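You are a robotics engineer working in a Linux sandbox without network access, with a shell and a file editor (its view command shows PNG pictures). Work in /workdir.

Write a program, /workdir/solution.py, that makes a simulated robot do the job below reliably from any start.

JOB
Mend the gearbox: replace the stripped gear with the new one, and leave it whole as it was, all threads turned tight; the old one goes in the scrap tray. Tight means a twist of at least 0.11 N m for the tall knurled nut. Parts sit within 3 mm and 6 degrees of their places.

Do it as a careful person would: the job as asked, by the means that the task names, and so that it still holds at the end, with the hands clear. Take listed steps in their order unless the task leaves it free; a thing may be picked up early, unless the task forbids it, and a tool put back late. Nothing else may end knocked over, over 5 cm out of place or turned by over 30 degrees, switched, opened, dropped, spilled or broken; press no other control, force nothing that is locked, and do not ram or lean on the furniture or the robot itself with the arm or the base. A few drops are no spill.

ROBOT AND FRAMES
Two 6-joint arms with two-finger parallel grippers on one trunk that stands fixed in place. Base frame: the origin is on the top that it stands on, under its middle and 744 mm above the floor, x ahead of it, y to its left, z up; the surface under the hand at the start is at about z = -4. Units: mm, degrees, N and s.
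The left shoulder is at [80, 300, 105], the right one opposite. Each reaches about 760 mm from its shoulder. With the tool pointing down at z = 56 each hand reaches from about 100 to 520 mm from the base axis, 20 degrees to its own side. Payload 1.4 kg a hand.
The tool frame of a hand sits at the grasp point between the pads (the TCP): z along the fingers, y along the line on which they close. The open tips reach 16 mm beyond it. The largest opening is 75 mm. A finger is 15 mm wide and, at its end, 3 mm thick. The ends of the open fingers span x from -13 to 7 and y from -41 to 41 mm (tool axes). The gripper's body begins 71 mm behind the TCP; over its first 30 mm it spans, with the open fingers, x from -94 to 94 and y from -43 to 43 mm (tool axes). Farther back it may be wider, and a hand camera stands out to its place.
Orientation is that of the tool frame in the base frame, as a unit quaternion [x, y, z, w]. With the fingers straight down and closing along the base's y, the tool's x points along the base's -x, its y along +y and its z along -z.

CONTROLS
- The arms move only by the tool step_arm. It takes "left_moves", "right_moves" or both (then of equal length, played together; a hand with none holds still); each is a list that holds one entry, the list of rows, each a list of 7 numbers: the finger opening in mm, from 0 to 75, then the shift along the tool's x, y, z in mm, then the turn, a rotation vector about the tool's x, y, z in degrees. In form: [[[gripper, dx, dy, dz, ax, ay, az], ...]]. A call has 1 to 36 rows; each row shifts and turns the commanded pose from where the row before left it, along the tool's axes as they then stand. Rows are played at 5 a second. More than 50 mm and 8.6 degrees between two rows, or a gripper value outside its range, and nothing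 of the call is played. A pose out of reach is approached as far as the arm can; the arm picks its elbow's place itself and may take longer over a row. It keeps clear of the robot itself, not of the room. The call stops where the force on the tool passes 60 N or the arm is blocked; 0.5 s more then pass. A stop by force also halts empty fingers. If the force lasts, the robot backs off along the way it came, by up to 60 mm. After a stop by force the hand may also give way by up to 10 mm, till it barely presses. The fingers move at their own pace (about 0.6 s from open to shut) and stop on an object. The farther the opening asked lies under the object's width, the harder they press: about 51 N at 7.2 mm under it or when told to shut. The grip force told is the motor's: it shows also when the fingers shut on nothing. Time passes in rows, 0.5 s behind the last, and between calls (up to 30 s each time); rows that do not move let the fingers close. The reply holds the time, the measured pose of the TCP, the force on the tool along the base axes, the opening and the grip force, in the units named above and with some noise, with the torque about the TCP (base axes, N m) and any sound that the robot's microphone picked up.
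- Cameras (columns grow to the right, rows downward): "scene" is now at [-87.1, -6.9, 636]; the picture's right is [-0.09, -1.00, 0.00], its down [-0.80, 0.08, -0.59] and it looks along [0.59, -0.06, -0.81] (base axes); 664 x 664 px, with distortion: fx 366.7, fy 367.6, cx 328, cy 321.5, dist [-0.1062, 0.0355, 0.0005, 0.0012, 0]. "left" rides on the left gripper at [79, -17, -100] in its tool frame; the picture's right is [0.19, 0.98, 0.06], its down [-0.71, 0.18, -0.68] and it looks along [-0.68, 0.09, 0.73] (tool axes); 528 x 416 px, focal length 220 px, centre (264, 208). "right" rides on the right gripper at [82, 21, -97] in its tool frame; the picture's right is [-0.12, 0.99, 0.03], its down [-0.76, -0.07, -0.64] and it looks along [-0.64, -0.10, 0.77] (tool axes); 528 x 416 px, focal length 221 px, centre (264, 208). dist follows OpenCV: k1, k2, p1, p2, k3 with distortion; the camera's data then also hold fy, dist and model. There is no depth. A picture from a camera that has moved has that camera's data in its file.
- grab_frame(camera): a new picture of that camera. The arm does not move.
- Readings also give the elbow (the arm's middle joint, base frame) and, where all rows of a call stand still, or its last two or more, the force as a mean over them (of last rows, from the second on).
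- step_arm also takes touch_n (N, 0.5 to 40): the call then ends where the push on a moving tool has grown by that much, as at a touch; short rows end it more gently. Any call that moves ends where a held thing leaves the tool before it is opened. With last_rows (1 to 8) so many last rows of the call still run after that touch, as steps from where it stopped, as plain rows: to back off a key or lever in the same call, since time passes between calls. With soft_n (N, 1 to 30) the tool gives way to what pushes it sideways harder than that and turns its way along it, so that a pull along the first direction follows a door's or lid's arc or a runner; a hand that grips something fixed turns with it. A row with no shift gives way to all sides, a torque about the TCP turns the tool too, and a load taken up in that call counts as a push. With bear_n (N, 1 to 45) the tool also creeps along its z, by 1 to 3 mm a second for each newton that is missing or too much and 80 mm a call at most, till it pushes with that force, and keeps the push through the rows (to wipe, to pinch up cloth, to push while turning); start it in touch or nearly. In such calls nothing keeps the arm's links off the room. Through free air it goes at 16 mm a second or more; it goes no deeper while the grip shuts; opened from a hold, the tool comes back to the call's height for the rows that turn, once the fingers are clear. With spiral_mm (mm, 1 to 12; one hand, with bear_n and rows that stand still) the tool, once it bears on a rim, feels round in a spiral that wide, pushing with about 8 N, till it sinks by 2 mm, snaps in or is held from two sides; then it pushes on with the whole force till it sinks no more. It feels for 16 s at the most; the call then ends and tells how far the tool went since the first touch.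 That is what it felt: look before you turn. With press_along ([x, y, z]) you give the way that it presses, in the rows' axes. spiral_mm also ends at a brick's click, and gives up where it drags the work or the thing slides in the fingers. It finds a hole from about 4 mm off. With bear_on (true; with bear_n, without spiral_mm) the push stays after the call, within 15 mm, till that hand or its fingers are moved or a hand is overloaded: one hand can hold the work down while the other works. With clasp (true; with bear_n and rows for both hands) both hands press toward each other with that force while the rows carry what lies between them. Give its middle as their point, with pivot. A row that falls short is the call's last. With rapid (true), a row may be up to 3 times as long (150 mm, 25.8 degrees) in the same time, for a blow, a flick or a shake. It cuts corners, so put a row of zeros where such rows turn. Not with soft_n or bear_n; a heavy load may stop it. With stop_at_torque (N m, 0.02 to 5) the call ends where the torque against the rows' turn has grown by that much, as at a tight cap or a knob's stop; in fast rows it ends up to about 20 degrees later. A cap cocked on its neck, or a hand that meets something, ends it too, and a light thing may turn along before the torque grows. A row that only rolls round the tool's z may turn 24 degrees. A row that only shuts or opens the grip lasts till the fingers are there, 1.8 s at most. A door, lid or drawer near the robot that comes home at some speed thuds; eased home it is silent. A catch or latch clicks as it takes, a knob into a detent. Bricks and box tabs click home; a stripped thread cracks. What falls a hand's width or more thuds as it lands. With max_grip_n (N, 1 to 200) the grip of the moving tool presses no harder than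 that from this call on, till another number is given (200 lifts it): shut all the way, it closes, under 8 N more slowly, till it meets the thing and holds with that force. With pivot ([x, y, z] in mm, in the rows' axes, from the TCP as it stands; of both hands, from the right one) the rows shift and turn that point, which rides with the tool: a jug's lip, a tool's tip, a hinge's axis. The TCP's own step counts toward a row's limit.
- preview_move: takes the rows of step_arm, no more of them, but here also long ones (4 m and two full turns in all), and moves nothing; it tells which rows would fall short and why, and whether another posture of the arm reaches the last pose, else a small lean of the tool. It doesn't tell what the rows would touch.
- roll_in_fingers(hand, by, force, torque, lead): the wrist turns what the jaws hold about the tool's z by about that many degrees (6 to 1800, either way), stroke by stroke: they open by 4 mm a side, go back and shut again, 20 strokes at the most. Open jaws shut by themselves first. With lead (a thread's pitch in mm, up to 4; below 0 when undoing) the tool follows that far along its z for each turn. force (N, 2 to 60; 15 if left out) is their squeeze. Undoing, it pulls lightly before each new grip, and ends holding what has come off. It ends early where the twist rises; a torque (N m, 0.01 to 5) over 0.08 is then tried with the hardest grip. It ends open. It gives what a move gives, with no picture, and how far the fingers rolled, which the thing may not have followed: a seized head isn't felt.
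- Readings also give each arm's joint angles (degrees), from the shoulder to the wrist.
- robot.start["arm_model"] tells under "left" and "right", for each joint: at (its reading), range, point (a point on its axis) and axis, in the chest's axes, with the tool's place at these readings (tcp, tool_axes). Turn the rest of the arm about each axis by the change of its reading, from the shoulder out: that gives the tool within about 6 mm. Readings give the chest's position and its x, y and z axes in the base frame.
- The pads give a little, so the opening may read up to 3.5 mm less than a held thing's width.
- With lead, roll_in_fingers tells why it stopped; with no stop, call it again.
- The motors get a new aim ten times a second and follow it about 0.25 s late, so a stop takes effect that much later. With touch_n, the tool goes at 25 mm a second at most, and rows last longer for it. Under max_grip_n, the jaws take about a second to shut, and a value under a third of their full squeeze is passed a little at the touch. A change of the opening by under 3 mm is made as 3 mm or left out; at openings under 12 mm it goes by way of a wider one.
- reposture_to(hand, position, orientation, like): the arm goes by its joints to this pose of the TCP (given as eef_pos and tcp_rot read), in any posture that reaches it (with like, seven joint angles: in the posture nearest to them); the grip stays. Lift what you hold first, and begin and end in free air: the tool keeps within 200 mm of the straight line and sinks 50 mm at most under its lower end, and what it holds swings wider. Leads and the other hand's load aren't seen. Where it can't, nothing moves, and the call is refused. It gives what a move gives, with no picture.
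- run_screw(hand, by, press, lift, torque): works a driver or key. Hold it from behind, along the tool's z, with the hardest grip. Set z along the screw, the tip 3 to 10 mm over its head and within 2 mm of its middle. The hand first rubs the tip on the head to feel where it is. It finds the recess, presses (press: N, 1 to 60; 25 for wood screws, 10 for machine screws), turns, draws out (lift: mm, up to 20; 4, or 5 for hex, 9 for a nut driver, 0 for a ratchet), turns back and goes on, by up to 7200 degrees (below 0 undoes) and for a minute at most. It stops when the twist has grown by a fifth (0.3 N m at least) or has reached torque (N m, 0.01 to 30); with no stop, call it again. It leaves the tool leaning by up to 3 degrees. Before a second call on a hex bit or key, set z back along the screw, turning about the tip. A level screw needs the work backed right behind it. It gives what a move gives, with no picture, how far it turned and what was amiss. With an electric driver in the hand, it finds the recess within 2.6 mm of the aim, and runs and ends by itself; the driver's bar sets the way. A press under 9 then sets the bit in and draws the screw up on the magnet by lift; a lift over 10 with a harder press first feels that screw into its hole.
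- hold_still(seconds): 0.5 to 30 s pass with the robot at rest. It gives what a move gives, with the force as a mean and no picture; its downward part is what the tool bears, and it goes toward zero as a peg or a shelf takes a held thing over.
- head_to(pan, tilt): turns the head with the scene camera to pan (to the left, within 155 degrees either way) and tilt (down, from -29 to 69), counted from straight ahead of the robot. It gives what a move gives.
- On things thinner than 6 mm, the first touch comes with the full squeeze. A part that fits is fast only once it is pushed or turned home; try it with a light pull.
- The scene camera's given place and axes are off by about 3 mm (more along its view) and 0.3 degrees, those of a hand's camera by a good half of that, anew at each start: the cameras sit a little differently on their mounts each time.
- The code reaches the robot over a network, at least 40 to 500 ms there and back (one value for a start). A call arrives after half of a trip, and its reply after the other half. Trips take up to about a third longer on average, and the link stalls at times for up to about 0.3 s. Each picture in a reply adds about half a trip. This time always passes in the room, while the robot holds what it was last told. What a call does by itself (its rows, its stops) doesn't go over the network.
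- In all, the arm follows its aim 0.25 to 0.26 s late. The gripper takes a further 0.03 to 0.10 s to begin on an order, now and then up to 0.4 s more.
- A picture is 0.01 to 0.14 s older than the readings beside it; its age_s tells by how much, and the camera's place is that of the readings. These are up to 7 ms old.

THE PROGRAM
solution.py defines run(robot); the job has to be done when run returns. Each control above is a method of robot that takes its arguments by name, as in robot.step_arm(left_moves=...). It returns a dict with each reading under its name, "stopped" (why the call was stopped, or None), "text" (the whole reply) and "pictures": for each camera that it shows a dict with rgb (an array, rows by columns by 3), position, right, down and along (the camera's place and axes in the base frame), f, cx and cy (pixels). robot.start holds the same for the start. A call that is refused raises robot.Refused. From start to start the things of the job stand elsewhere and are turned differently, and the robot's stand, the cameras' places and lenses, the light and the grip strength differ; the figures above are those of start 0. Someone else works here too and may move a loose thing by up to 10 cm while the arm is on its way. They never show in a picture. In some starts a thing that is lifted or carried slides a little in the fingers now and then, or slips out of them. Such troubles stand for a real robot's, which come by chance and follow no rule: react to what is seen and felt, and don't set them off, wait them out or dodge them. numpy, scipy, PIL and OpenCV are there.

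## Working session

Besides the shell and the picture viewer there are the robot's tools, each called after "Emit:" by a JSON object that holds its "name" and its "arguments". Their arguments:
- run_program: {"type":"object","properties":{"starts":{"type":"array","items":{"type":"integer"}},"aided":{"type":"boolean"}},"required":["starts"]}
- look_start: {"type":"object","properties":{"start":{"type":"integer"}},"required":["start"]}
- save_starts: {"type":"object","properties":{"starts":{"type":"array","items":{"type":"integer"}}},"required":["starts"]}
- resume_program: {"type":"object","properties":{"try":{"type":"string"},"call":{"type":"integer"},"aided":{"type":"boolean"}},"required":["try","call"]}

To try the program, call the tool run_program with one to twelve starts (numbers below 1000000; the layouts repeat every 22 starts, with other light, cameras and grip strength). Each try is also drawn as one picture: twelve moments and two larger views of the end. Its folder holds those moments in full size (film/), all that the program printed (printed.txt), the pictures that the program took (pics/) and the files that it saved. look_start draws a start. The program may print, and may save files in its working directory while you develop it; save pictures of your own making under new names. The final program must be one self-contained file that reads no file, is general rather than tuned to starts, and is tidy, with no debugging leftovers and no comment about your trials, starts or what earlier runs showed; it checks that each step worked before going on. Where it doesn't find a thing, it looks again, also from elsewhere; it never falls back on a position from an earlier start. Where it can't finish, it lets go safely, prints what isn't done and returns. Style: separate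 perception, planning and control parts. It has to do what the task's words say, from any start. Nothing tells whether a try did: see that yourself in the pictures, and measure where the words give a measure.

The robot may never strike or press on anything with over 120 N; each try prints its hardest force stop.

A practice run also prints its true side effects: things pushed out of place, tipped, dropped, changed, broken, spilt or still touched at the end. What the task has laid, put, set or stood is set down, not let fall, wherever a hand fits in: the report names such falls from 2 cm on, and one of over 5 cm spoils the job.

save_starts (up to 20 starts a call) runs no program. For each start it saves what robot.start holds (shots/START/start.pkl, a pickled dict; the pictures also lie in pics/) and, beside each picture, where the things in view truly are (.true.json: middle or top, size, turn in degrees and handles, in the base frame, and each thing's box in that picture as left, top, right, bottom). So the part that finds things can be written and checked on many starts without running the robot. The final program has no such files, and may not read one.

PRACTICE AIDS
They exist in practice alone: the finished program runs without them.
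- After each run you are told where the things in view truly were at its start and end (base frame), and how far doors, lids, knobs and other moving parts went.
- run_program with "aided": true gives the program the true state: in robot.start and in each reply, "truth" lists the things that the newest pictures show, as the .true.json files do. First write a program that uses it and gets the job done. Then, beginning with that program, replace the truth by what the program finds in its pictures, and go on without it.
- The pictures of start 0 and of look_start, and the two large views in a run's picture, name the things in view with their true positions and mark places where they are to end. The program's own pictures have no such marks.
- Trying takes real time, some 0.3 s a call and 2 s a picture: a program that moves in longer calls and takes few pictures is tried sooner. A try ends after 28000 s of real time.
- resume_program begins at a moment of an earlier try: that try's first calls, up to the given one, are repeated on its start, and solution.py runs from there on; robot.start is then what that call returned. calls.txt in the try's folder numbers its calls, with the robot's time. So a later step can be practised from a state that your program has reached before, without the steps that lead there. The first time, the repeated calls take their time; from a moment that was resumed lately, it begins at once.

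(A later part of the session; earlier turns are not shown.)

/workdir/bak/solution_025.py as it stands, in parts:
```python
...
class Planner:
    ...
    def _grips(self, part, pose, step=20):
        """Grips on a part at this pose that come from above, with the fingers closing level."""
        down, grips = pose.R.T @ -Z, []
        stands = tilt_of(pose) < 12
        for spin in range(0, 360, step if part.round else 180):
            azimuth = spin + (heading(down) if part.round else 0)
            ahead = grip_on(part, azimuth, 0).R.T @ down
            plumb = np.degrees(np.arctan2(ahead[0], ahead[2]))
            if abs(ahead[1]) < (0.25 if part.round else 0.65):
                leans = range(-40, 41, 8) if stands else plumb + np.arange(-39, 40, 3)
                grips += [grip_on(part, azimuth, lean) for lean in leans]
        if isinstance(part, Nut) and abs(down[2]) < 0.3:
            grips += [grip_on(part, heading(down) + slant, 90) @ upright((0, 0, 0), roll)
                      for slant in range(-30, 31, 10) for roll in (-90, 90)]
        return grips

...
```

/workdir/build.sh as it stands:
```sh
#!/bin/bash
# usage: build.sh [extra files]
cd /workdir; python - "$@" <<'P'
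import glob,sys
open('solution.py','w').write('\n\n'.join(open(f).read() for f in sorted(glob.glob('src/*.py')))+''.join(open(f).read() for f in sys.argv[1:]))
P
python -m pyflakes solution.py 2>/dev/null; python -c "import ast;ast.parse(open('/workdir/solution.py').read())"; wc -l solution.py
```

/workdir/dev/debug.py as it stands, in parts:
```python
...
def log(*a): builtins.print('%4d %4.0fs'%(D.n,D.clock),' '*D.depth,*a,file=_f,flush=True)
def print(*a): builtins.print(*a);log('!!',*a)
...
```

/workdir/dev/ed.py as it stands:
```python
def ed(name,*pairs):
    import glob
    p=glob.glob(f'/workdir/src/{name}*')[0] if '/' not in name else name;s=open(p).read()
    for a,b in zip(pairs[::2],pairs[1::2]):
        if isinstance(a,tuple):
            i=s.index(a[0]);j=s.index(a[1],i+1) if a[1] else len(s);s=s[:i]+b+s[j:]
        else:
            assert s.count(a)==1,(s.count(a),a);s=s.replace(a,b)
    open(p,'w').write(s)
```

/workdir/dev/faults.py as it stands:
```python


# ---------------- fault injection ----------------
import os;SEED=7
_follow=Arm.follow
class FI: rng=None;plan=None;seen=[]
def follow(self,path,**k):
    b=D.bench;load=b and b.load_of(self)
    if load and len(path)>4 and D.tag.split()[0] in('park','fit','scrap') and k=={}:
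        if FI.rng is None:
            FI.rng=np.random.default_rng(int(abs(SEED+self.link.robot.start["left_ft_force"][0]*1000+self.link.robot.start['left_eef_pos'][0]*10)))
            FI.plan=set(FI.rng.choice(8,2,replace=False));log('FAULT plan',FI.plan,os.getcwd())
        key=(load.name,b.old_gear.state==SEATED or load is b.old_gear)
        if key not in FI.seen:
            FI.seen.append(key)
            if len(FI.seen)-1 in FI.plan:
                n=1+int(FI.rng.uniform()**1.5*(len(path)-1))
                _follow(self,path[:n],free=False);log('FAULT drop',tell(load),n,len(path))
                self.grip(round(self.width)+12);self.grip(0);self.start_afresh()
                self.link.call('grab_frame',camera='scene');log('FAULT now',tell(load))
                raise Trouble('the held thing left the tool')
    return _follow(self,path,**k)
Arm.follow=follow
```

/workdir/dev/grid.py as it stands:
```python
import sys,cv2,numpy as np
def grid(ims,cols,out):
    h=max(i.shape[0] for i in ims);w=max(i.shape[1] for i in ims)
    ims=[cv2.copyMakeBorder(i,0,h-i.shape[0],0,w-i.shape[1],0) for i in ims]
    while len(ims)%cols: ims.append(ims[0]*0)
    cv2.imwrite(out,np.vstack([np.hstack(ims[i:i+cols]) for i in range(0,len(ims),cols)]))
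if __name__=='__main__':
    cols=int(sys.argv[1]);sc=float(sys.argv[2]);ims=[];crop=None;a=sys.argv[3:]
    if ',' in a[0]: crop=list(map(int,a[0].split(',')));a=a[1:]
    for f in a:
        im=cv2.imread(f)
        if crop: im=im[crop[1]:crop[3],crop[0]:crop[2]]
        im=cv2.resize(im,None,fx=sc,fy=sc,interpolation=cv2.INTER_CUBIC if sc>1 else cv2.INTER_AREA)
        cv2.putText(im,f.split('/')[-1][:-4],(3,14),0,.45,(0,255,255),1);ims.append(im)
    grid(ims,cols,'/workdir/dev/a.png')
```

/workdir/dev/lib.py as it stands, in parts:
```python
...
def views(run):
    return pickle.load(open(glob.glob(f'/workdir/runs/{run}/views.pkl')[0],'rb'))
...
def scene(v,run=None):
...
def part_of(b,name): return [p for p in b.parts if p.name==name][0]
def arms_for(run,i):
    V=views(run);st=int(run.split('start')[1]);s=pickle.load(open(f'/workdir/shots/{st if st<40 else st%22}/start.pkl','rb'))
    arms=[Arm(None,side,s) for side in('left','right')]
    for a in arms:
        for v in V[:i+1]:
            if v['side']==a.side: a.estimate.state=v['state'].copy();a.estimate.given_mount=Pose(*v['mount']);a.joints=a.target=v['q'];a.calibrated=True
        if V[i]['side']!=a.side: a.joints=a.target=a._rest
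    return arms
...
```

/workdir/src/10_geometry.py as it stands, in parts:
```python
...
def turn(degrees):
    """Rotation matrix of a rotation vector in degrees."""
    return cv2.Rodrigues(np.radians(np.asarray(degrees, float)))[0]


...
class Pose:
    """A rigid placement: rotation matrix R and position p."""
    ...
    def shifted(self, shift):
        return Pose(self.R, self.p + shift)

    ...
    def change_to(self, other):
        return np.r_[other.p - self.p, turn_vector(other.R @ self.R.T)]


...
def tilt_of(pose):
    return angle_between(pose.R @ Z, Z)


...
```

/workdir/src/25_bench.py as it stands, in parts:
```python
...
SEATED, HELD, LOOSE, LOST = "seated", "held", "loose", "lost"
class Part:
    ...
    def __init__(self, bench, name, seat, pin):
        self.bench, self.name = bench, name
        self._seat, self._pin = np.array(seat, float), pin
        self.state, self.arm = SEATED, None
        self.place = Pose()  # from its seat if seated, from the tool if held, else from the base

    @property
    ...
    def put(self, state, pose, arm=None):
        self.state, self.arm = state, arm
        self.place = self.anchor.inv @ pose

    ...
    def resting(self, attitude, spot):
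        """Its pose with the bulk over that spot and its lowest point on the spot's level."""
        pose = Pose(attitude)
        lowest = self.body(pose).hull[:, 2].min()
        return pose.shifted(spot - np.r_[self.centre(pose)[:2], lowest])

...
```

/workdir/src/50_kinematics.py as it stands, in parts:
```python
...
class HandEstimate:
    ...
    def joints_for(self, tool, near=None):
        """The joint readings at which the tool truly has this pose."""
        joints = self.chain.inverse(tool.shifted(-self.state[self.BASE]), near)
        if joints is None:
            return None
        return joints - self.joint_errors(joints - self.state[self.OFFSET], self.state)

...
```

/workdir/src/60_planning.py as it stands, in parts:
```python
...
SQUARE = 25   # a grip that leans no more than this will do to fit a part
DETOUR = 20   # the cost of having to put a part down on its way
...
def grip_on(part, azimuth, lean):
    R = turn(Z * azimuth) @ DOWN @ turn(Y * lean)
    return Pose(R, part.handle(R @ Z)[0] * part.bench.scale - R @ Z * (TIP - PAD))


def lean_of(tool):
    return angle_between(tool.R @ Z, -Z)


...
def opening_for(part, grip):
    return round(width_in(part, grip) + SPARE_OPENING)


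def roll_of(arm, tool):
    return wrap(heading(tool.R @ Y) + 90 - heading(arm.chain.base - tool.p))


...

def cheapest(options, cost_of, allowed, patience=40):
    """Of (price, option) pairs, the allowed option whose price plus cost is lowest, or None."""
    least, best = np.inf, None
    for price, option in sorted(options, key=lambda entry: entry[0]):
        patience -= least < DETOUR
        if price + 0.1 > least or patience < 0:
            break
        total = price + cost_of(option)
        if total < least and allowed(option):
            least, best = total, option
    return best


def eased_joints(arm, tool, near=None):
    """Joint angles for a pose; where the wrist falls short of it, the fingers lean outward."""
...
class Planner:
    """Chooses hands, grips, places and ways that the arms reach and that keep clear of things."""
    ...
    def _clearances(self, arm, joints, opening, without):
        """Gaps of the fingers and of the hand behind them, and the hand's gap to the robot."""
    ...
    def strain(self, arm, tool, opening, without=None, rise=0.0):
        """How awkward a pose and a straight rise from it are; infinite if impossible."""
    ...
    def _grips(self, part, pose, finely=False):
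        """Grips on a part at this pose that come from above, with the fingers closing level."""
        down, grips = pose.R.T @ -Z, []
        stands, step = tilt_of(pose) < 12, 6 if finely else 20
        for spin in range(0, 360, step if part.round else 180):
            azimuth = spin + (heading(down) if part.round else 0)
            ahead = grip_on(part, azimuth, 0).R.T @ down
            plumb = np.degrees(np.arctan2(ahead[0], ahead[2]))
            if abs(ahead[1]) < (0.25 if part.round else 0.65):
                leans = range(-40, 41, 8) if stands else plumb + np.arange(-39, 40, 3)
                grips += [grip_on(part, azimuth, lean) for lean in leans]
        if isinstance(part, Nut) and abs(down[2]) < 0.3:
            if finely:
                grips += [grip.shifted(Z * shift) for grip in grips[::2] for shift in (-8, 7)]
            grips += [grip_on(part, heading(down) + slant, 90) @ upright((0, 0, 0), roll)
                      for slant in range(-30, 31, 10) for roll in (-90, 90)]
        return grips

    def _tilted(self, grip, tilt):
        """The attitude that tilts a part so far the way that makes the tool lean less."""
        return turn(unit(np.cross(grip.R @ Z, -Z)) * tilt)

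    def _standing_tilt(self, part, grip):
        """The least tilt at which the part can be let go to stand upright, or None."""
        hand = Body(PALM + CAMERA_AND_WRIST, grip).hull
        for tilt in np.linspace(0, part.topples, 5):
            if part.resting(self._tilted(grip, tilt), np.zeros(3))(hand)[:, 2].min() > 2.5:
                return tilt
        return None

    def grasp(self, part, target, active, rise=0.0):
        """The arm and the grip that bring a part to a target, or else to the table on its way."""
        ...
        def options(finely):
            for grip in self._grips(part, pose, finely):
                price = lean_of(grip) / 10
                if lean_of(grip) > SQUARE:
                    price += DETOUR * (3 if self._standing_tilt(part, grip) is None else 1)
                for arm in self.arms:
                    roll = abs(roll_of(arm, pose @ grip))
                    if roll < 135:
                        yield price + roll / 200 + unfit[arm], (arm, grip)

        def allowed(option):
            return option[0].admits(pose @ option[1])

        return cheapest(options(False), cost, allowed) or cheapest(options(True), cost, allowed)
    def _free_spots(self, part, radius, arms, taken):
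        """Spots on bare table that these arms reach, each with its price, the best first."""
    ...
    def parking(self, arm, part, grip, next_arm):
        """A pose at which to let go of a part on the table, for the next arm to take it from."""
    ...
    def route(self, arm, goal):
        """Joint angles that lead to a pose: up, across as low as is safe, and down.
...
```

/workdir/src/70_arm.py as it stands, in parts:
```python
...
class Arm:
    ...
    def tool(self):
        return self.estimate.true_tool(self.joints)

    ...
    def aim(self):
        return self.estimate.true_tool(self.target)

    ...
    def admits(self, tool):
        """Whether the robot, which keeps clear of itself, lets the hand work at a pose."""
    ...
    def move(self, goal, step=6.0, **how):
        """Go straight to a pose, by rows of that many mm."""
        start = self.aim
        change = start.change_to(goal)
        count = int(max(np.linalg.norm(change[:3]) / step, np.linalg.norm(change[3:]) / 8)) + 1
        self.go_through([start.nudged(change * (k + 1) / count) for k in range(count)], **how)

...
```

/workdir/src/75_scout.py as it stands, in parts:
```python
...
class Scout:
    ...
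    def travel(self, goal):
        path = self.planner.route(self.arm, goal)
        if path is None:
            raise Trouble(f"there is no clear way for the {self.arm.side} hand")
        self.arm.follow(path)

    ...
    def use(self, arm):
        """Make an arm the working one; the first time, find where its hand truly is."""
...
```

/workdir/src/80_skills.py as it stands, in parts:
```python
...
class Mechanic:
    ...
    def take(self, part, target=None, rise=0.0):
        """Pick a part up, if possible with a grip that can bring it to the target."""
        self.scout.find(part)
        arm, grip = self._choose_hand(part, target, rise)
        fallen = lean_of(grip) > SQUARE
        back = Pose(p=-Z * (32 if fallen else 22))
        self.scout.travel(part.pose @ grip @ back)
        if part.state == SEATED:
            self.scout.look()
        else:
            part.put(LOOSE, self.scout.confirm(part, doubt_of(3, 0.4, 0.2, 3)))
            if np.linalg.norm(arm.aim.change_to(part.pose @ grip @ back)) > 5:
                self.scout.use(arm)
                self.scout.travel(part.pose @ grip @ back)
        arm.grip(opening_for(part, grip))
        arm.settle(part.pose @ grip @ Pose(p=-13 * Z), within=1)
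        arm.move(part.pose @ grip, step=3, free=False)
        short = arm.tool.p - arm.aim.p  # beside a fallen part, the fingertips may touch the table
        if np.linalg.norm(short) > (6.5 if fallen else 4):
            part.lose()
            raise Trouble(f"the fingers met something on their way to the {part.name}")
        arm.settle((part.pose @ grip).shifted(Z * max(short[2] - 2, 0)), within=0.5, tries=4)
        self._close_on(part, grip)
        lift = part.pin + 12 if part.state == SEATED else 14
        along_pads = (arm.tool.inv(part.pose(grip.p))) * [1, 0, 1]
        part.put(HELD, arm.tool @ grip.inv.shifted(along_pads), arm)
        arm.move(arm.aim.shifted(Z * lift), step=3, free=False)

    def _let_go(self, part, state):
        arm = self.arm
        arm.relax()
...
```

```bash
cd /workdir && for s in 36 26; do echo "== $s"; grep -A400 "FAULT drop" runs/029_start$s/log.txt | grep -v " look [0-9]" | uniq | cut -c1-220 | head -34; done; grep -B12 -A3 "meet the ground" runs/029_start27/log.txt | cut -c1-200
```

```text
== 36
  89  178s    FAULT drop outer nut held [ 56.1 -11.  104.1] tilt 0 | true-est [1.  0.6 2.9] tilt 0 1 11
  90  180s      > heard: thud
  92  182s    FAULT now outer nut held [ 57.5 -10.6 104.2] tilt 0 | true-est [ -5.3  -1.4 -77.2] tilt 90
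  92  182s  !! Trouble: the held thing left the tool.
  92  182s  recover
  95  187s  take_off outer nut
 108  208s    look_round [197.1  -0.3  20. ] 3 cpu 1.0
 123  229s     look_round [194.5   9.2  27.3] 5 cpu 1.8
 123  229s    _measure outer nut loose [ 49.6 -13.7  22.2] tilt 82 | true-est [2.6 1.8 4.8] tilt 90 cpu 2.3
 123  229s   find outer nut loose [ 49.6 -13.7  22.2] tilt 82 | true-est [2.6 1.8 4.8] tilt 90 cpu 7.6
 123  229s   find outer nut loose [ 49.6 -13.7  22.2] tilt 82 | true-est [2.6 1.8 4.8] tilt 90 
 123  229s   park outer nut
 123  229s     find outer nut loose [ 49.6 -13.7  22.2] tilt 82 | true-est [2.6 1.8 4.8] tilt 90 
 123  229s     grasp None cpu 4.8
 123  229s  !! Trouble: no hand gets at the outer nut.
 123  229s  recover
 125  239s  take_off outer nut
 137  259s    look_round [194.7   7.9  20. ] 3 cpu 1.1
 152  282s     look_round [194.1   8.1  32.7] 5 cpu 1.9
 152  282s    _measure outer nut loose [ 51.  -13.2  26.4] tilt 85 | true-est [1.2 1.3 0.6] tilt 90 cpu 2.3
 152  282s   find outer nut loose [ 51.  -13.2  26.4] tilt 85 | true-est [1.2 1.3 0.6] tilt 90 cpu 8.4
 152  282s   find outer nut loose [ 51.  -13.2  26.4] tilt 85 | true-est [1.2 1.3 0.6] tilt 90 
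 152  282s   park outer nut
 152  282s     find outer nut loose [ 51.  -13.2  26.4] tilt 85 | true-est [1.2 1.3 0.6] tilt 90 
 154  282s     grasp left lean 97 world 12 roll -62 at [187.3  -3.9  20.1] 
 156  287s        sight outer nut 29 0.72 False [ 0.  -0.7  0.  -0.   0.  -0.4]
 165  297s      look_round [195.1   6.3  41.4] 3 cpu 1.1
 165  297s        sight outer nut 16 0.35 False [ 0.9 -1.1  0.3 -0.   0.   0.4]
 165  297s        sight outer nut 53 0.79 True [-0.6  0.3 -0.8 -0.   0.   0.1]
 165  297s        sight outer nut 94 0.76 True [-1.1  1.5  1.9  0.  -0.  -0.7]
 165  297s        sight outer nut 17 0.28 False [-0.2  0.   0.   0.   0.  -0. ]
 165  297s        sight outer nut 52 0.90 True [-0.5  0.1 -0.1  0.  -0.  -0. ]
 165  297s        sight outer nut 94 0.71 True [-0.   0.  -0.1  0.1 -0.  -0. ]
 165  297s     confirm outer nut moved [-1.6  1.8  1.1  0.  -0.  -0.6] cpu 1.5
== 26
 244  343s   FAULT drop stripped gear held [10.3 14.3 98.7] tilt 0 | true-est [1.1 0.8 0.3] tilt 0 2 15
 247  345s   FAULT now stripped gear held [11.1 14.3 98.7] tilt 0 | true-est [ -5.3 -12.  -22.7] tilt 28
 247  345s  !! Trouble: the held thing left the tool.
 247  345s  recover
 250  349s  scrap stripped gear
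 253  352s     look_round [299.5 131.2  20. ] 0 cpu 1.1
 263  363s     look_round [284.7 141.7  91.5] 3 cpu 1.1
 278  377s      look_round [284.6 132.7  84.2] 5 cpu 1.6
 278  377s     _measure stripped gear loose [12.1  4.  68.2] tilt 133 | true-est [-6.3 -1.6  7.8] tilt 28 cpu 2.2
 278  377s    find stripped gear loose [12.1  4.  68.2] tilt 133 | true-est [-6.3 -1.6  7.8] tilt 28 cpu 9.5
 280  377s    grasp left lean 127 world 6 roll 1 at [282.1 134.8  71.3] 
 282  381s       sight stripped gear 83 0.54 False [ 0.1 -0.2  0.1  0.   0.  -0.7]
 291  387s     look_round [284.6 133.   88.5] 3 
 291  387s       sight stripped gear 93 0.56 True [ 0.2  1.2 -0.3 -0.  -0.  -0.3]
 291  387s       sight stripped gear 82 0.60 True [-0.3 -1.   0.7 -0.  -0.  -0.2]
 291  387s       sight stripped gear 84 0.58 True [ 0.  -0.   0.2  0.   0.   0. ]
 291  387s       sight stripped gear 94 0.57 True [-0.1  0.3  0.1  0.   0.  -0. ]
 291  387s       sight stripped gear 82 0.63 True [-0.  -0.2 -0.1 -0.  -0.   0. ]
 291  387s       sight stripped gear 84 0.61 True [0.  0.  0.1 0.  0.  0. ]
 291  387s    confirm stripped gear moved [-0.1  0.2  0.7 -0.  -0.  -0.4] cpu 1.4
 297  396s   take stripped gear held [12.1  4.4 81.5] tilt 133 | true-est [-6.2 -1.1  7.5] tilt 28 w 31.5 cpu 11.1
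 297  396s   park stripped gear
 300  396s    parking [86.8 91.4 14.5] tilt 123 roll 59 cpu 1.2
 302  402s       sight stripped gear 65 0.34 False [-0. -0. -0. -0. -0. -0.]
 302  402s       sight stripped gear 65 0.38 False [ 0.4 -0.1 -1.3 -0.7 -1.6 -0. ]
 302  402s    check_hold stripped gear held [  46.6 -191.1   30. ] tilt 123 | true-est [-9.1 -4.5  5. ] tilt 31 place [3.1 0.  7.9] 
 309  409s     lower -2.2 
 312  412s     _let_go stripped gear lost [  47.6 -191.1   11. ] tilt 123 | true-est [1.4 4.9 1. ] tilt 0 w 47.7 
 312  412s    _stand stripped gear lost [  47.6 -191.1   11. ] tilt 123 | true-est [1.4 4.9 1. ] tilt 0 w 47.7 
 324  430s     look_round [102.5  83.6   5. ] 3 cpu 1.2
 333  443s      look_round [99.5 81.7 20. ] 3 cpu 1.0
 333  443s     _measure stripped gear lost [  47.6 -191.1   11. ] tilt 123 | true-est [-59.1 -60.    1. ] tilt 0 cpu 1.2
 344  464s     look_round [ 35.3 139.7   5. ] 3 cpu 1.3
 354  478s      look_round [ 31.6 139.7  18. ] 3 cpu 1.4
 213  366s    _stand lid loose [  22.7 -143.7   14.1] tilt 0 | true-est [-0.5  0.1 -0.1] tilt 0 w 24.1 
 213  366s   find lid loose [  22.7 -143.7   14.1] tilt 0 | true-est [-0.5  0.1 -0.1] tilt 0 
 213  366s  scrap stripped gear
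 213  366s    find stripped gear seated [-10.2  -2.8  64.9] tilt 0 | true-est [-0.1  0.6  0.1] tilt 0 
 216  366s    grasp left lean 0 world 0 roll 8 at [276.3 120.5  48.8] 
 218  371s    look 18 left fix [ 0.3 -0.6  0.9 -0.1  0.   0.2] s 0.924 drift [-0.1 -0.5 -0.1]
 229  386s   take stripped gear held [-9.5 -2.1 91.8] tilt 0 | true-est [ 0.2 -0.   0.2] tilt 0 w 13.8 
 233  392s    look 19 left fix [ 0.6  0.1  0.2  0.  -0.1  0.1] s 0.924 drift [1.2 0.7 0.3]
 233  392s      sight stripped gear 104 0.86 True [-0.  -0.1 -0.   0.   0.   0. ]
 233  392s      sight stripped gear 105 0.71 True [-0.2 -0.2 -0.1  0.7 -0.6  0.1]
 233  392s   check_hold stripped gear held [204.2  92.   54.7] tilt 5 | true-est [ 0.9 -1.4  1.3] tilt 6 place [-0.1  0.  25.8] 
 238  399s    lower 12.6 
 238  399s  !! Trouble: the stripped gear didn't meet the ground where it should.
 238  399s  recover
 240  402s  scrap stripped gear
 244  404s    look 20 left fix [ 0.3 -0.  -0.2  0.  -0.   0. ] s 0.924 drift [0.  0.4 0.1]
```

```bash
cd /workdir && for s in 36 26; do echo "== $s"; grep -A400 "FAULT drop" runs/029_start$s/log.txt | grep -v " look [0-9]" | uniq | cut -c1-220 | tail -n +35 | grep -v sight | head -28; done; grep -A22 "meet the ground" runs/029_start27/log.txt | cut -c1-200; grep -h "parking\|grasp" runs/029_start24/log.txt | tail -n +7 | head -12
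```

```text
== 36
 174  315s    take outer nut held [ 51.4 -14.   37.4] tilt 85 | true-est [ 3.   0.2 -0.4] tilt 91 w 14.1 cpu 2.2
 178  315s    parking [138.  -94.9   2.5] tilt 90 roll -80 cpu 3.7
 180  325s    check_hold outer nut held [151.9 -50.8  23. ] tilt 101 | true-est [ 0.8  1.1 -2. ] tilt 78 place [-12.5  -0.2   8.8] 
 186  334s     lower 1.4 
 189  339s     _let_go outer nut lost [151.2 -49.2   9.2] tilt 90 | true-est [ 0.2  2.5 -2.2] tilt 90 w 28.1 
 189  339s    _stand outer nut lost [151.2 -49.2   9.2] tilt 90 | true-est [ 0.2  2.5 -2.2] tilt 90 w 28.1 
 201  363s    look_round [153.9 -90.2   5. ] 3 cpu 1.0
 216  388s     look_round [150.3 -89.   10.9] 5 cpu 1.4
 216  388s    _measure outer nut loose [149.7 -47.7   7.7] tilt 92 | true-est [ 1.7  0.9 -0.7] tilt 90 cpu 2.0
 216  388s   find outer nut loose [149.7 -47.7   7.7] tilt 92 | true-est [ 1.7  0.9 -0.7] tilt 90 cpu 8.5
 216  388s   park outer nut
 216  388s     find outer nut loose [149.7 -47.7   7.7] tilt 92 | true-est [ 1.7  0.9 -0.7] tilt 90 
 222  388s     grasp left lean 65 world 27 roll 101 at [163.4 -83.5   3. ] 
 222  388s  !! Trouble: there is no clear way for the left hand.
 222  388s  recover
 224  399s  take_off outer nut
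 224  399s   find outer nut loose [149.7 -47.7   7.7] tilt 92 | true-est [ 1.7  0.9 -0.7] tilt 90 
 224  399s   park outer nut
 224  399s     find outer nut loose [149.7 -47.7   7.7] tilt 92 | true-est [ 1.7  0.9 -0.7] tilt 90 
 229  399s     grasp left lean 65 world 27 roll 101 at [163.4 -83.5   3. ] 
 229  399s  !! Trouble: there is no clear way for the left hand.
 229  399s  recover
 231  407s  take_off outer nut
 231  407s   find outer nut loose [149.7 -47.7   7.7] tilt 92 | true-est [ 1.7  0.9 -0.7] tilt 90 
 231  407s   park outer nut
 231  407s     find outer nut loose [149.7 -47.7   7.7] tilt 92 | true-est [ 1.7  0.9 -0.7] tilt 90 
 235  407s     grasp left lean 65 world 27 roll 101 at [163.4 -83.5   3. ] 
 235  407s  !! Trouble: there is no clear way for the left hand.
== 26
 354  478s     _measure stripped gear loose [  -9.5 -252.9   11.3] tilt 0 | true-est [-2.   1.8  0.7] tilt 0 cpu 1.7
 354  478s    find stripped gear loose [  -9.5 -252.9   11.3] tilt 0 | true-est [-2.   1.8  0.7] tilt 0 cpu 12.7
 390  478s    grasp right lean 0 world 0 roll -91 at [ 31.7 139.2  -5.6] cpu 1.1
 428  497s    grasp left lean 0 world 0 roll -77 at [ 31.7 139.2  -5.6] cpu 1.0
 431  514s      > left hand out of reach, approached as far as the arm can: row 3 (row 3: the arm would meet the robot's body; short by 5.0 mm and 0.0 degrees)
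 431  514s  !! Trouble: the left hand fell short of its aim.
 431  514s  recover
 433  516s  scrap stripped gear
 433  516s    find stripped gear loose [  -9.5 -252.9   11.3] tilt 0 | true-est [-2.   1.8  0.7] tilt 0 
 475  516s    grasp right lean 0 world 0 roll -91 at [ 31.7 139.2  -5.6] cpu 1.3
 478  535s      > right hand out of reach, approached as far as the arm can: row 23 (row 23: the arm would meet the robot's body; short by 10.0 mm and 0.0 degrees)
 478  535s  !! Trouble: the right hand fell short of its aim.
 478  535s  recover
 480  537s  scrap stripped gear
 480  537s    find stripped gear loose [  -9.5 -252.9   11.3] tilt 0 | true-est [-2.   1.8  0.7] tilt 0 
 508  537s    grasp left lean 0 world 0 roll -77 at [ 31.7 139.2  -5.6] 
 511  555s      > left hand out of reach, approached as far as the arm can: row 3 (row 3: the arm would meet the robot's body; short by 6.0 mm and 0.0 degrees)
 511  555s  !! Trouble: the left hand fell short of its aim.
 511  555s  recover
 513  557s  scrap stripped gear
 513  557s    find stripped gear loose [  -9.5 -252.9   11.3] tilt 0 | true-est [-2.   1.8  0.7] tilt 0 
 553  557s    grasp right lean 0 world 0 roll -91 at [ 31.7 139.2  -5.6] cpu 1.2
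 556  576s      > right hand out of reach, approached as far as the arm can: row 23 (row 23: the arm would meet the robot's body; short by 13.0 mm and 0.0 degrees)
 556  576s  !! Trouble: the right hand fell short of its aim.
 556  576s  recover
 558  578s  scrap stripped gear
 558  578s    find stripped gear loose [  -9.5 -252.9   11.3] tilt 0 | true-est [-2.   1.8  0.7] tilt 0 
 586  578s    grasp left lean 0 world 0 roll -77 at [ 31.7 139.2  -5.6] cpu 1.0
 238  399s  !! Trouble: the stripped gear didn't meet the ground where it should.
 238  399s  recover
 240  402s  scrap stripped gear
 244  404s    look 20 left fix [ 0.3 -0.  -0.2  0.  -0.   0. ] s 0.924 drift [0.  0.4 0.1]
 244  404s      sight stripped gear 104 0.82 True [-0.  -0.1 -0.   0.  -0.   0. ]
 244  404s      sight stripped gear 106 0.77 True [ 1.3  1.3 -1.9  1.9 -1.7  0.2]
 244  404s   check_hold stripped gear held [203.3  92.1  53.2] tilt 5 | true-est [ 0.8 -1.5  0.8] tilt 5 place [-0.1  0.  25.8] 
 254  417s    lower -0.7 
 257  421s    _let_go stripped gear loose [201.6  90.3  14.9] tilt 0 | true-est [ 0.6 -1.8  1.1] tilt 0 w 26.8 
 258  421s     look 21 left fix [ 0.1  0.1 -0.2  0.  -0.1  0. ] s 0.924 drift [0.8 0.2 0.4]
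 258  421s       sight stripped gear 130 0.78 True [-0.5 -0.3 -0.  -0.  -0.   0. ]
 258  421s    confirm stripped gear moved [-0.5 -0.3 -0.  -0.  -0.   0. ] 
 258  421s   _stand stripped gear loose [201.9  89.9  14.8] tilt 0 | true-est [ 0.2 -1.3  1.2] tilt 0 w 26.8 
 258  421s  fit new gear
 258  421s   find new gear loose [ 75.3 -47.5  11.1] tilt 0 | true-est [ 0.2 -0.2  0.9] tilt 0 
 258  421s    find new gear loose [ 75.3 -47.5  11.1] tilt 0 | true-est [ 0.2 -0.2  0.9] tilt 0 
 261  421s    grasp left lean 0 world 0 roll -36 at [229.8  36.   -5. ] 
 263  428s     look 22 left fix [ 0.   0.7 -0.8  0.2  0.1 -0. ] s 0.923 drift [-0.5  0.2 -0.1]
 263  428s       sight new gear 144 0.81 True [ 0.3  0.2  0.2 -0.  -0.   0. ]
 263  428s    confirm new gear moved [ 0.3  0.2  0.2 -0.  -0.   0. ] 
 271  439s   take new gear held [ 74.6 -47.1  23.5] tilt 0 | true-est [-0.  -0.6  0.5] tilt 0 w 13.4 
 273  442s   FAULT drop new gear held [ 60.9 -35.4 116.8] tilt 0 | true-est [ 0.4 -0.5  0.2] tilt 0 7 15
 276  444s   FAULT now new gear held [ 60.9 -35.3 116.6] tilt 0 | true-est [  33.8  -20.  -104.6] tilt 0
 357  600s     grasp left lean 141 world 39 roll -111 at [ 90.7 104.2  24.4] 
 369  620s    parking [105.   90.   22.3] tilt 180 roll -117 
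 414  690s     grasp left lean 150 world 30 roll -119 at [111.3  89.5  23.9] 
 429  717s    parking [105.   90.   22.3] tilt 180 roll -118 
 475  787s     grasp left lean 147 world 33 roll -118 at [108.   90.   23.8] 
 488  812s    parking [105.   90.   22.3] tilt 180 roll -117 
 530  880s     grasp left lean 144 world 36 roll -118 at [107.9  91.   23.8] 
 541  903s    parking [105.   90.   22.3] tilt 180 roll -118 
 587  972s     grasp left lean 150 world 30 roll -120 at [110.1  90.5  23.7] 
 596  993s    parking [105.   90.   22.3] tilt 180 roll -119 
 642 1066s     grasp left lean 144 world 36 roll -120 at [107.6  92.5  23.6] 
 656 1092s    parking [105.   90.   22.3] tilt 180 roll -120 
```

```bash
cd /workdir/dev && cat > t18.py <<'E'
from lib import *
import time,collections
run='029_start24';V=views(run);j=[i for i,v in enumerate(V) if v['n']==299][0]
arms=arms_for(run,j);a=arms[0];pic,B=scene(V[j],run);pl=Planner(B,arms);P=B.lid
a,g=pl.grasp(P,None,a);print(a.side,lean_of(g),pl._standing_tilt(P,g))
pose0=P.pose
for a in arms:
  for radius in (75,60,50,40):
    spots=pl._free_spots(P,radius,[a],[]);print(a.side,radius,len(spots),end=' ')
    for lean in (141,150,165):
        g=grip_on(P,0,lean);t=pl._standing_tilt(P,g)
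        if t is None: print('lean',lean,None,end='; ');continue
        ok=[0,0]
        for _,s in spots[::max(1,len(spots)//25)]:
            for yaw in range(0,360,15):
                pose=P.resting(turn(Z*yaw)@pl._tilted(g,t),s)
                if abs(roll_of(a,pose@g))<142:
                    if pl.strain(a,pose@g,30,P,0)<np.inf:
                        ok[0]+=1;ok[1]+=pl.strain(a,pose@g,30,P,16)<np.inf
        print('lean',lean,t,ok,end='; ')
    print()
E
timeout 550 python t18.py
```

```text
left 144.03579316962495 68.0
left 75 3 lean 141 68.0 [5, np.int64(4)]; lean 150 68.0 [0, 0]; lean 165 None; 
left 60 9 lean 141 68.0 [12, np.int64(11)]; lean 150 68.0 [0, 0]; lean 165 None; 
left 50 16 lean 141 68.0 [18, np.int64(17)]; lean 150 68.0 [0, 0]; lean 165 None; 
left 40 44 lean 141 68.0 [25, np.int64(24)]; lean 150 68.0 [0, 0]; lean 165 None; 
right 75 3 lean 141 68.0 [0, 0]; lean 150 68.0 [0, 0]; lean 165 None; 
right 60 20 lean 141 68.0 [0, 0]; lean 150 68.0 [0, 0]; lean 165 None; 
right 50 44 lean 141 68.0 [5, np.int64(4)]; lean 150 68.0 [0, 0]; lean 165 None; 
right 40 70 lean 141 68.0 [3, np.int64(2)]; lean 150 68.0 [0, 0]; lean 165 None; 
```

View /workdir/runs/029_start24/pics/000_scene.png

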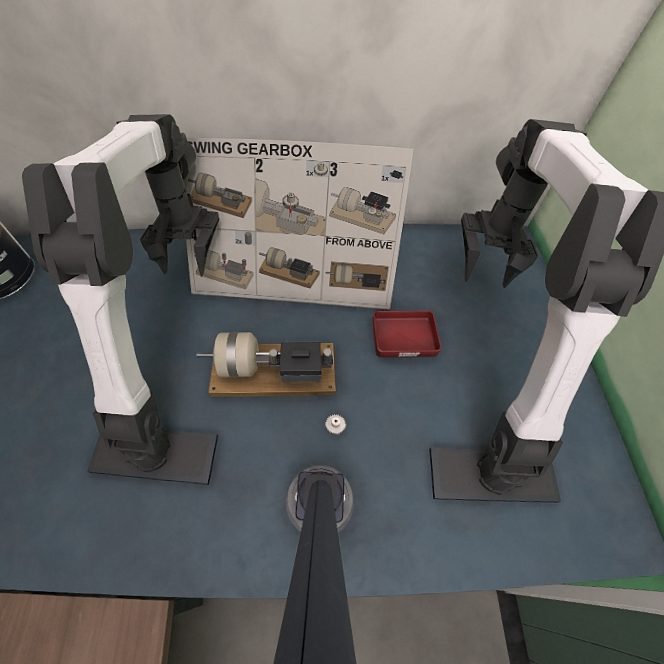

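```bash
cd /workdir/dev && python - <<'E'
from ed import ed
ed('25','''        self.state, self.arm = SEATED, None
''','''        self.state, self.arm = SEATED, None
        self.tried = []  # its tilt, the arm and the tool's pose, of each grip since a good one
''')
ed('60','''def roll_of(arm, tool):''','''def approach_to(grip):
    return grip @ Pose(p=-Z * (32 if lean_of(grip) > SQUARE else 22))


def roll_of(arm, tool):''',
'''def cheapest(options''','''def staleness(part, arm, tool):
    """The price of trying again what has come to nothing."""
    return sum(2 + 8 * (np.linalg.norm(tool.change_to(earlier)) < 25)
               for tilt, other, earlier in part.tried
               if other is arm and abs(tilt - tilt_of(part.pose)) < 20)


def cheapest(options''',
'''        stands, step = tilt_of(pose) < 12, 6 if finely else 20
        for spin in range(0, 360, step if part.round else 180):
''','''        stands = tilt_of(pose) < 12
        step, most = (6 if finely else 20, 39) if part.round else (180, 54)
        for spin in range(0, 360, step):
''','plumb + np.arange(-39, 40, 3)','plumb + np.arange(-most, most + 1, 3)',
'''                    price += DETOUR * (3 if self._standing_tilt(part, grip) is None else 1)
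                for arm in self.arms:
                    roll = abs(roll_of(arm, pose @ grip))
                    if roll < 135:
                        yield price + roll / 200 + unfit[arm], (arm, grip)

        def allowed(option):
            return option[0].admits(pose @ option[1])
''','''                    price *= 1 if part.round else 4
                    price += DETOUR * (3 if self._standing_tilt(part, grip) is None else 1)
                for arm in self.arms:
                    roll, stale = abs(roll_of(arm, pose @ grip)), staleness(part, arm, pose @ grip)
                    if roll < 135:
                        yield price + roll / 200 + unfit[arm] + stale, (arm, grip)

        def allowed(option):
            arm, grip = option
            return arm.admits(pose @ grip) and self.route(arm, pose @ approach_to(grip))
''')
ed('80','''        fallen = lean_of(grip) > SQUARE
        back = Pose(p=-Z * (32 if fallen else 22))
        self.scout.travel(part.pose @ grip @ back)
''','''        fallen, approach = lean_of(grip) > SQUARE, approach_to(grip)
        part.tried.append((tilt_of(part.pose), arm, part.pose @ grip))
        self.scout.travel(part.pose @ approach)
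''','''change_to(part.pose @ grip @ back)) > 5:
                self.scout.use(arm)
                self.scout.travel(part.pose @ grip @ back)
''','''change_to(part.pose @ approach)) > 5:
                self.scout.use(arm)
                self.scout.travel(part.pose @ approach)
''','''        arm.move(arm.aim.shifted(Z * lift), step=3, free=False)
''','''        arm.move(arm.aim.shifted(Z * lift), step=3, free=False)
        if not fallen:
            part.tried.clear()
''')
ed('90','tries=6','tries=8')
E
cat > t19.py <<'E'
from lib import *
import time,re
name=sys.argv[1]
for f in sorted(sum((glob.glob(f'/workdir/runs/{r}_*/log.txt') for r in sys.argv[2:]),[])):
    run=f.split('/')[-2];L=open(f).read().splitlines()
    for i,l in enumerate(L):
        m=re.search(r'grasp (\w+) lean (\d+)',l)
        if m and int(m[2])>100 and f'find {name}' in L[i-1]:
            V=views(run);n=int(l.split()[0]);js=[k for k,v in enumerate(V) if v['n']>n]
            if not js: break
            j=js[0];arms=arms_for(run,j-1);pic,B=scene(V[j],run);pl=Planner(B,arms);P=part_of(B,name)
            a=[x for x in arms if x.side==V[j-1]['side']][0];t=time.time()
            r=pl.grasp(P,None,a);old=[x.split('parking')[1] for x in L[i:] if 'parking' in x][:1]
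            if not r: print(run,'None');break
            a,g=r;c=np.round(pl._clearances(a,a.estimate.joints_for(P.pose@g),opening_for(P,g),P))
            a.joints=a.target=eased_joints(a,(P.pose@g).shifted(14*Z));P.put(HELD,P.pose.shifted(14*Z),a);a.opening=0
            pose=pl.parking(a,P,g,a)
            print(run,m[1],m[2],old,'->',a.side,round(lean_of(g)),c,pose and (pose.p.round(),round(tilt_of(pose))),round(time.time()-t),flush=True)
            break
E
(timeout 550 python t19.py lid 026 027 > o1.txt 2>&1 &) ; timeout 550 python t19.py lid 028 029 > o2.txt 2>&1; sleep 5; cat o1.txt o2.txt
```

```text
027_start0 right 150 [' [ 197.9 -112.    46.7] tilt 68 roll -115 '] -> right 147 [17. 15. 11.] (array([ 354., -220.,   47.]), 68) 5
027_start12 right 141 [' [141.7  56.2  47.1] tilt 68 roll -102 '] -> left 138 [25. 27. 15.] (array([109.,  82.,  47.]), 68) 9
027_start7 left 172 [' [120.   75.   23.2] tilt 180 roll -46 cpu 1.1'] -> left 160 [21.  4. 40.] (array([120.,  75.,  23.]), 180) 2
028_start0 right 150 [' [ 322.9 -222.4   46.6] tilt 68 roll 140 cpu 2.1'] -> right 147 [12. 13. 40.] (array([ 293., -237.,   47.]), 68) 6
028_start15 right 180 [] -> right 180 [28. 40.  3.] (array([ 285., -210.,   23.]), 180) 3
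029_start24 left 147 [' [ 90.  105.   22.4] tilt 180 roll 68 '] -> left 135 [24. 17.  7.] (array([98., 94., 48.]), 68) 2
```

```bash
cd /workdir && ./build.sh dev/debug.py dev/faults.py && awk 'length>100' src/*.py
```

```text
2383 solution.py
```

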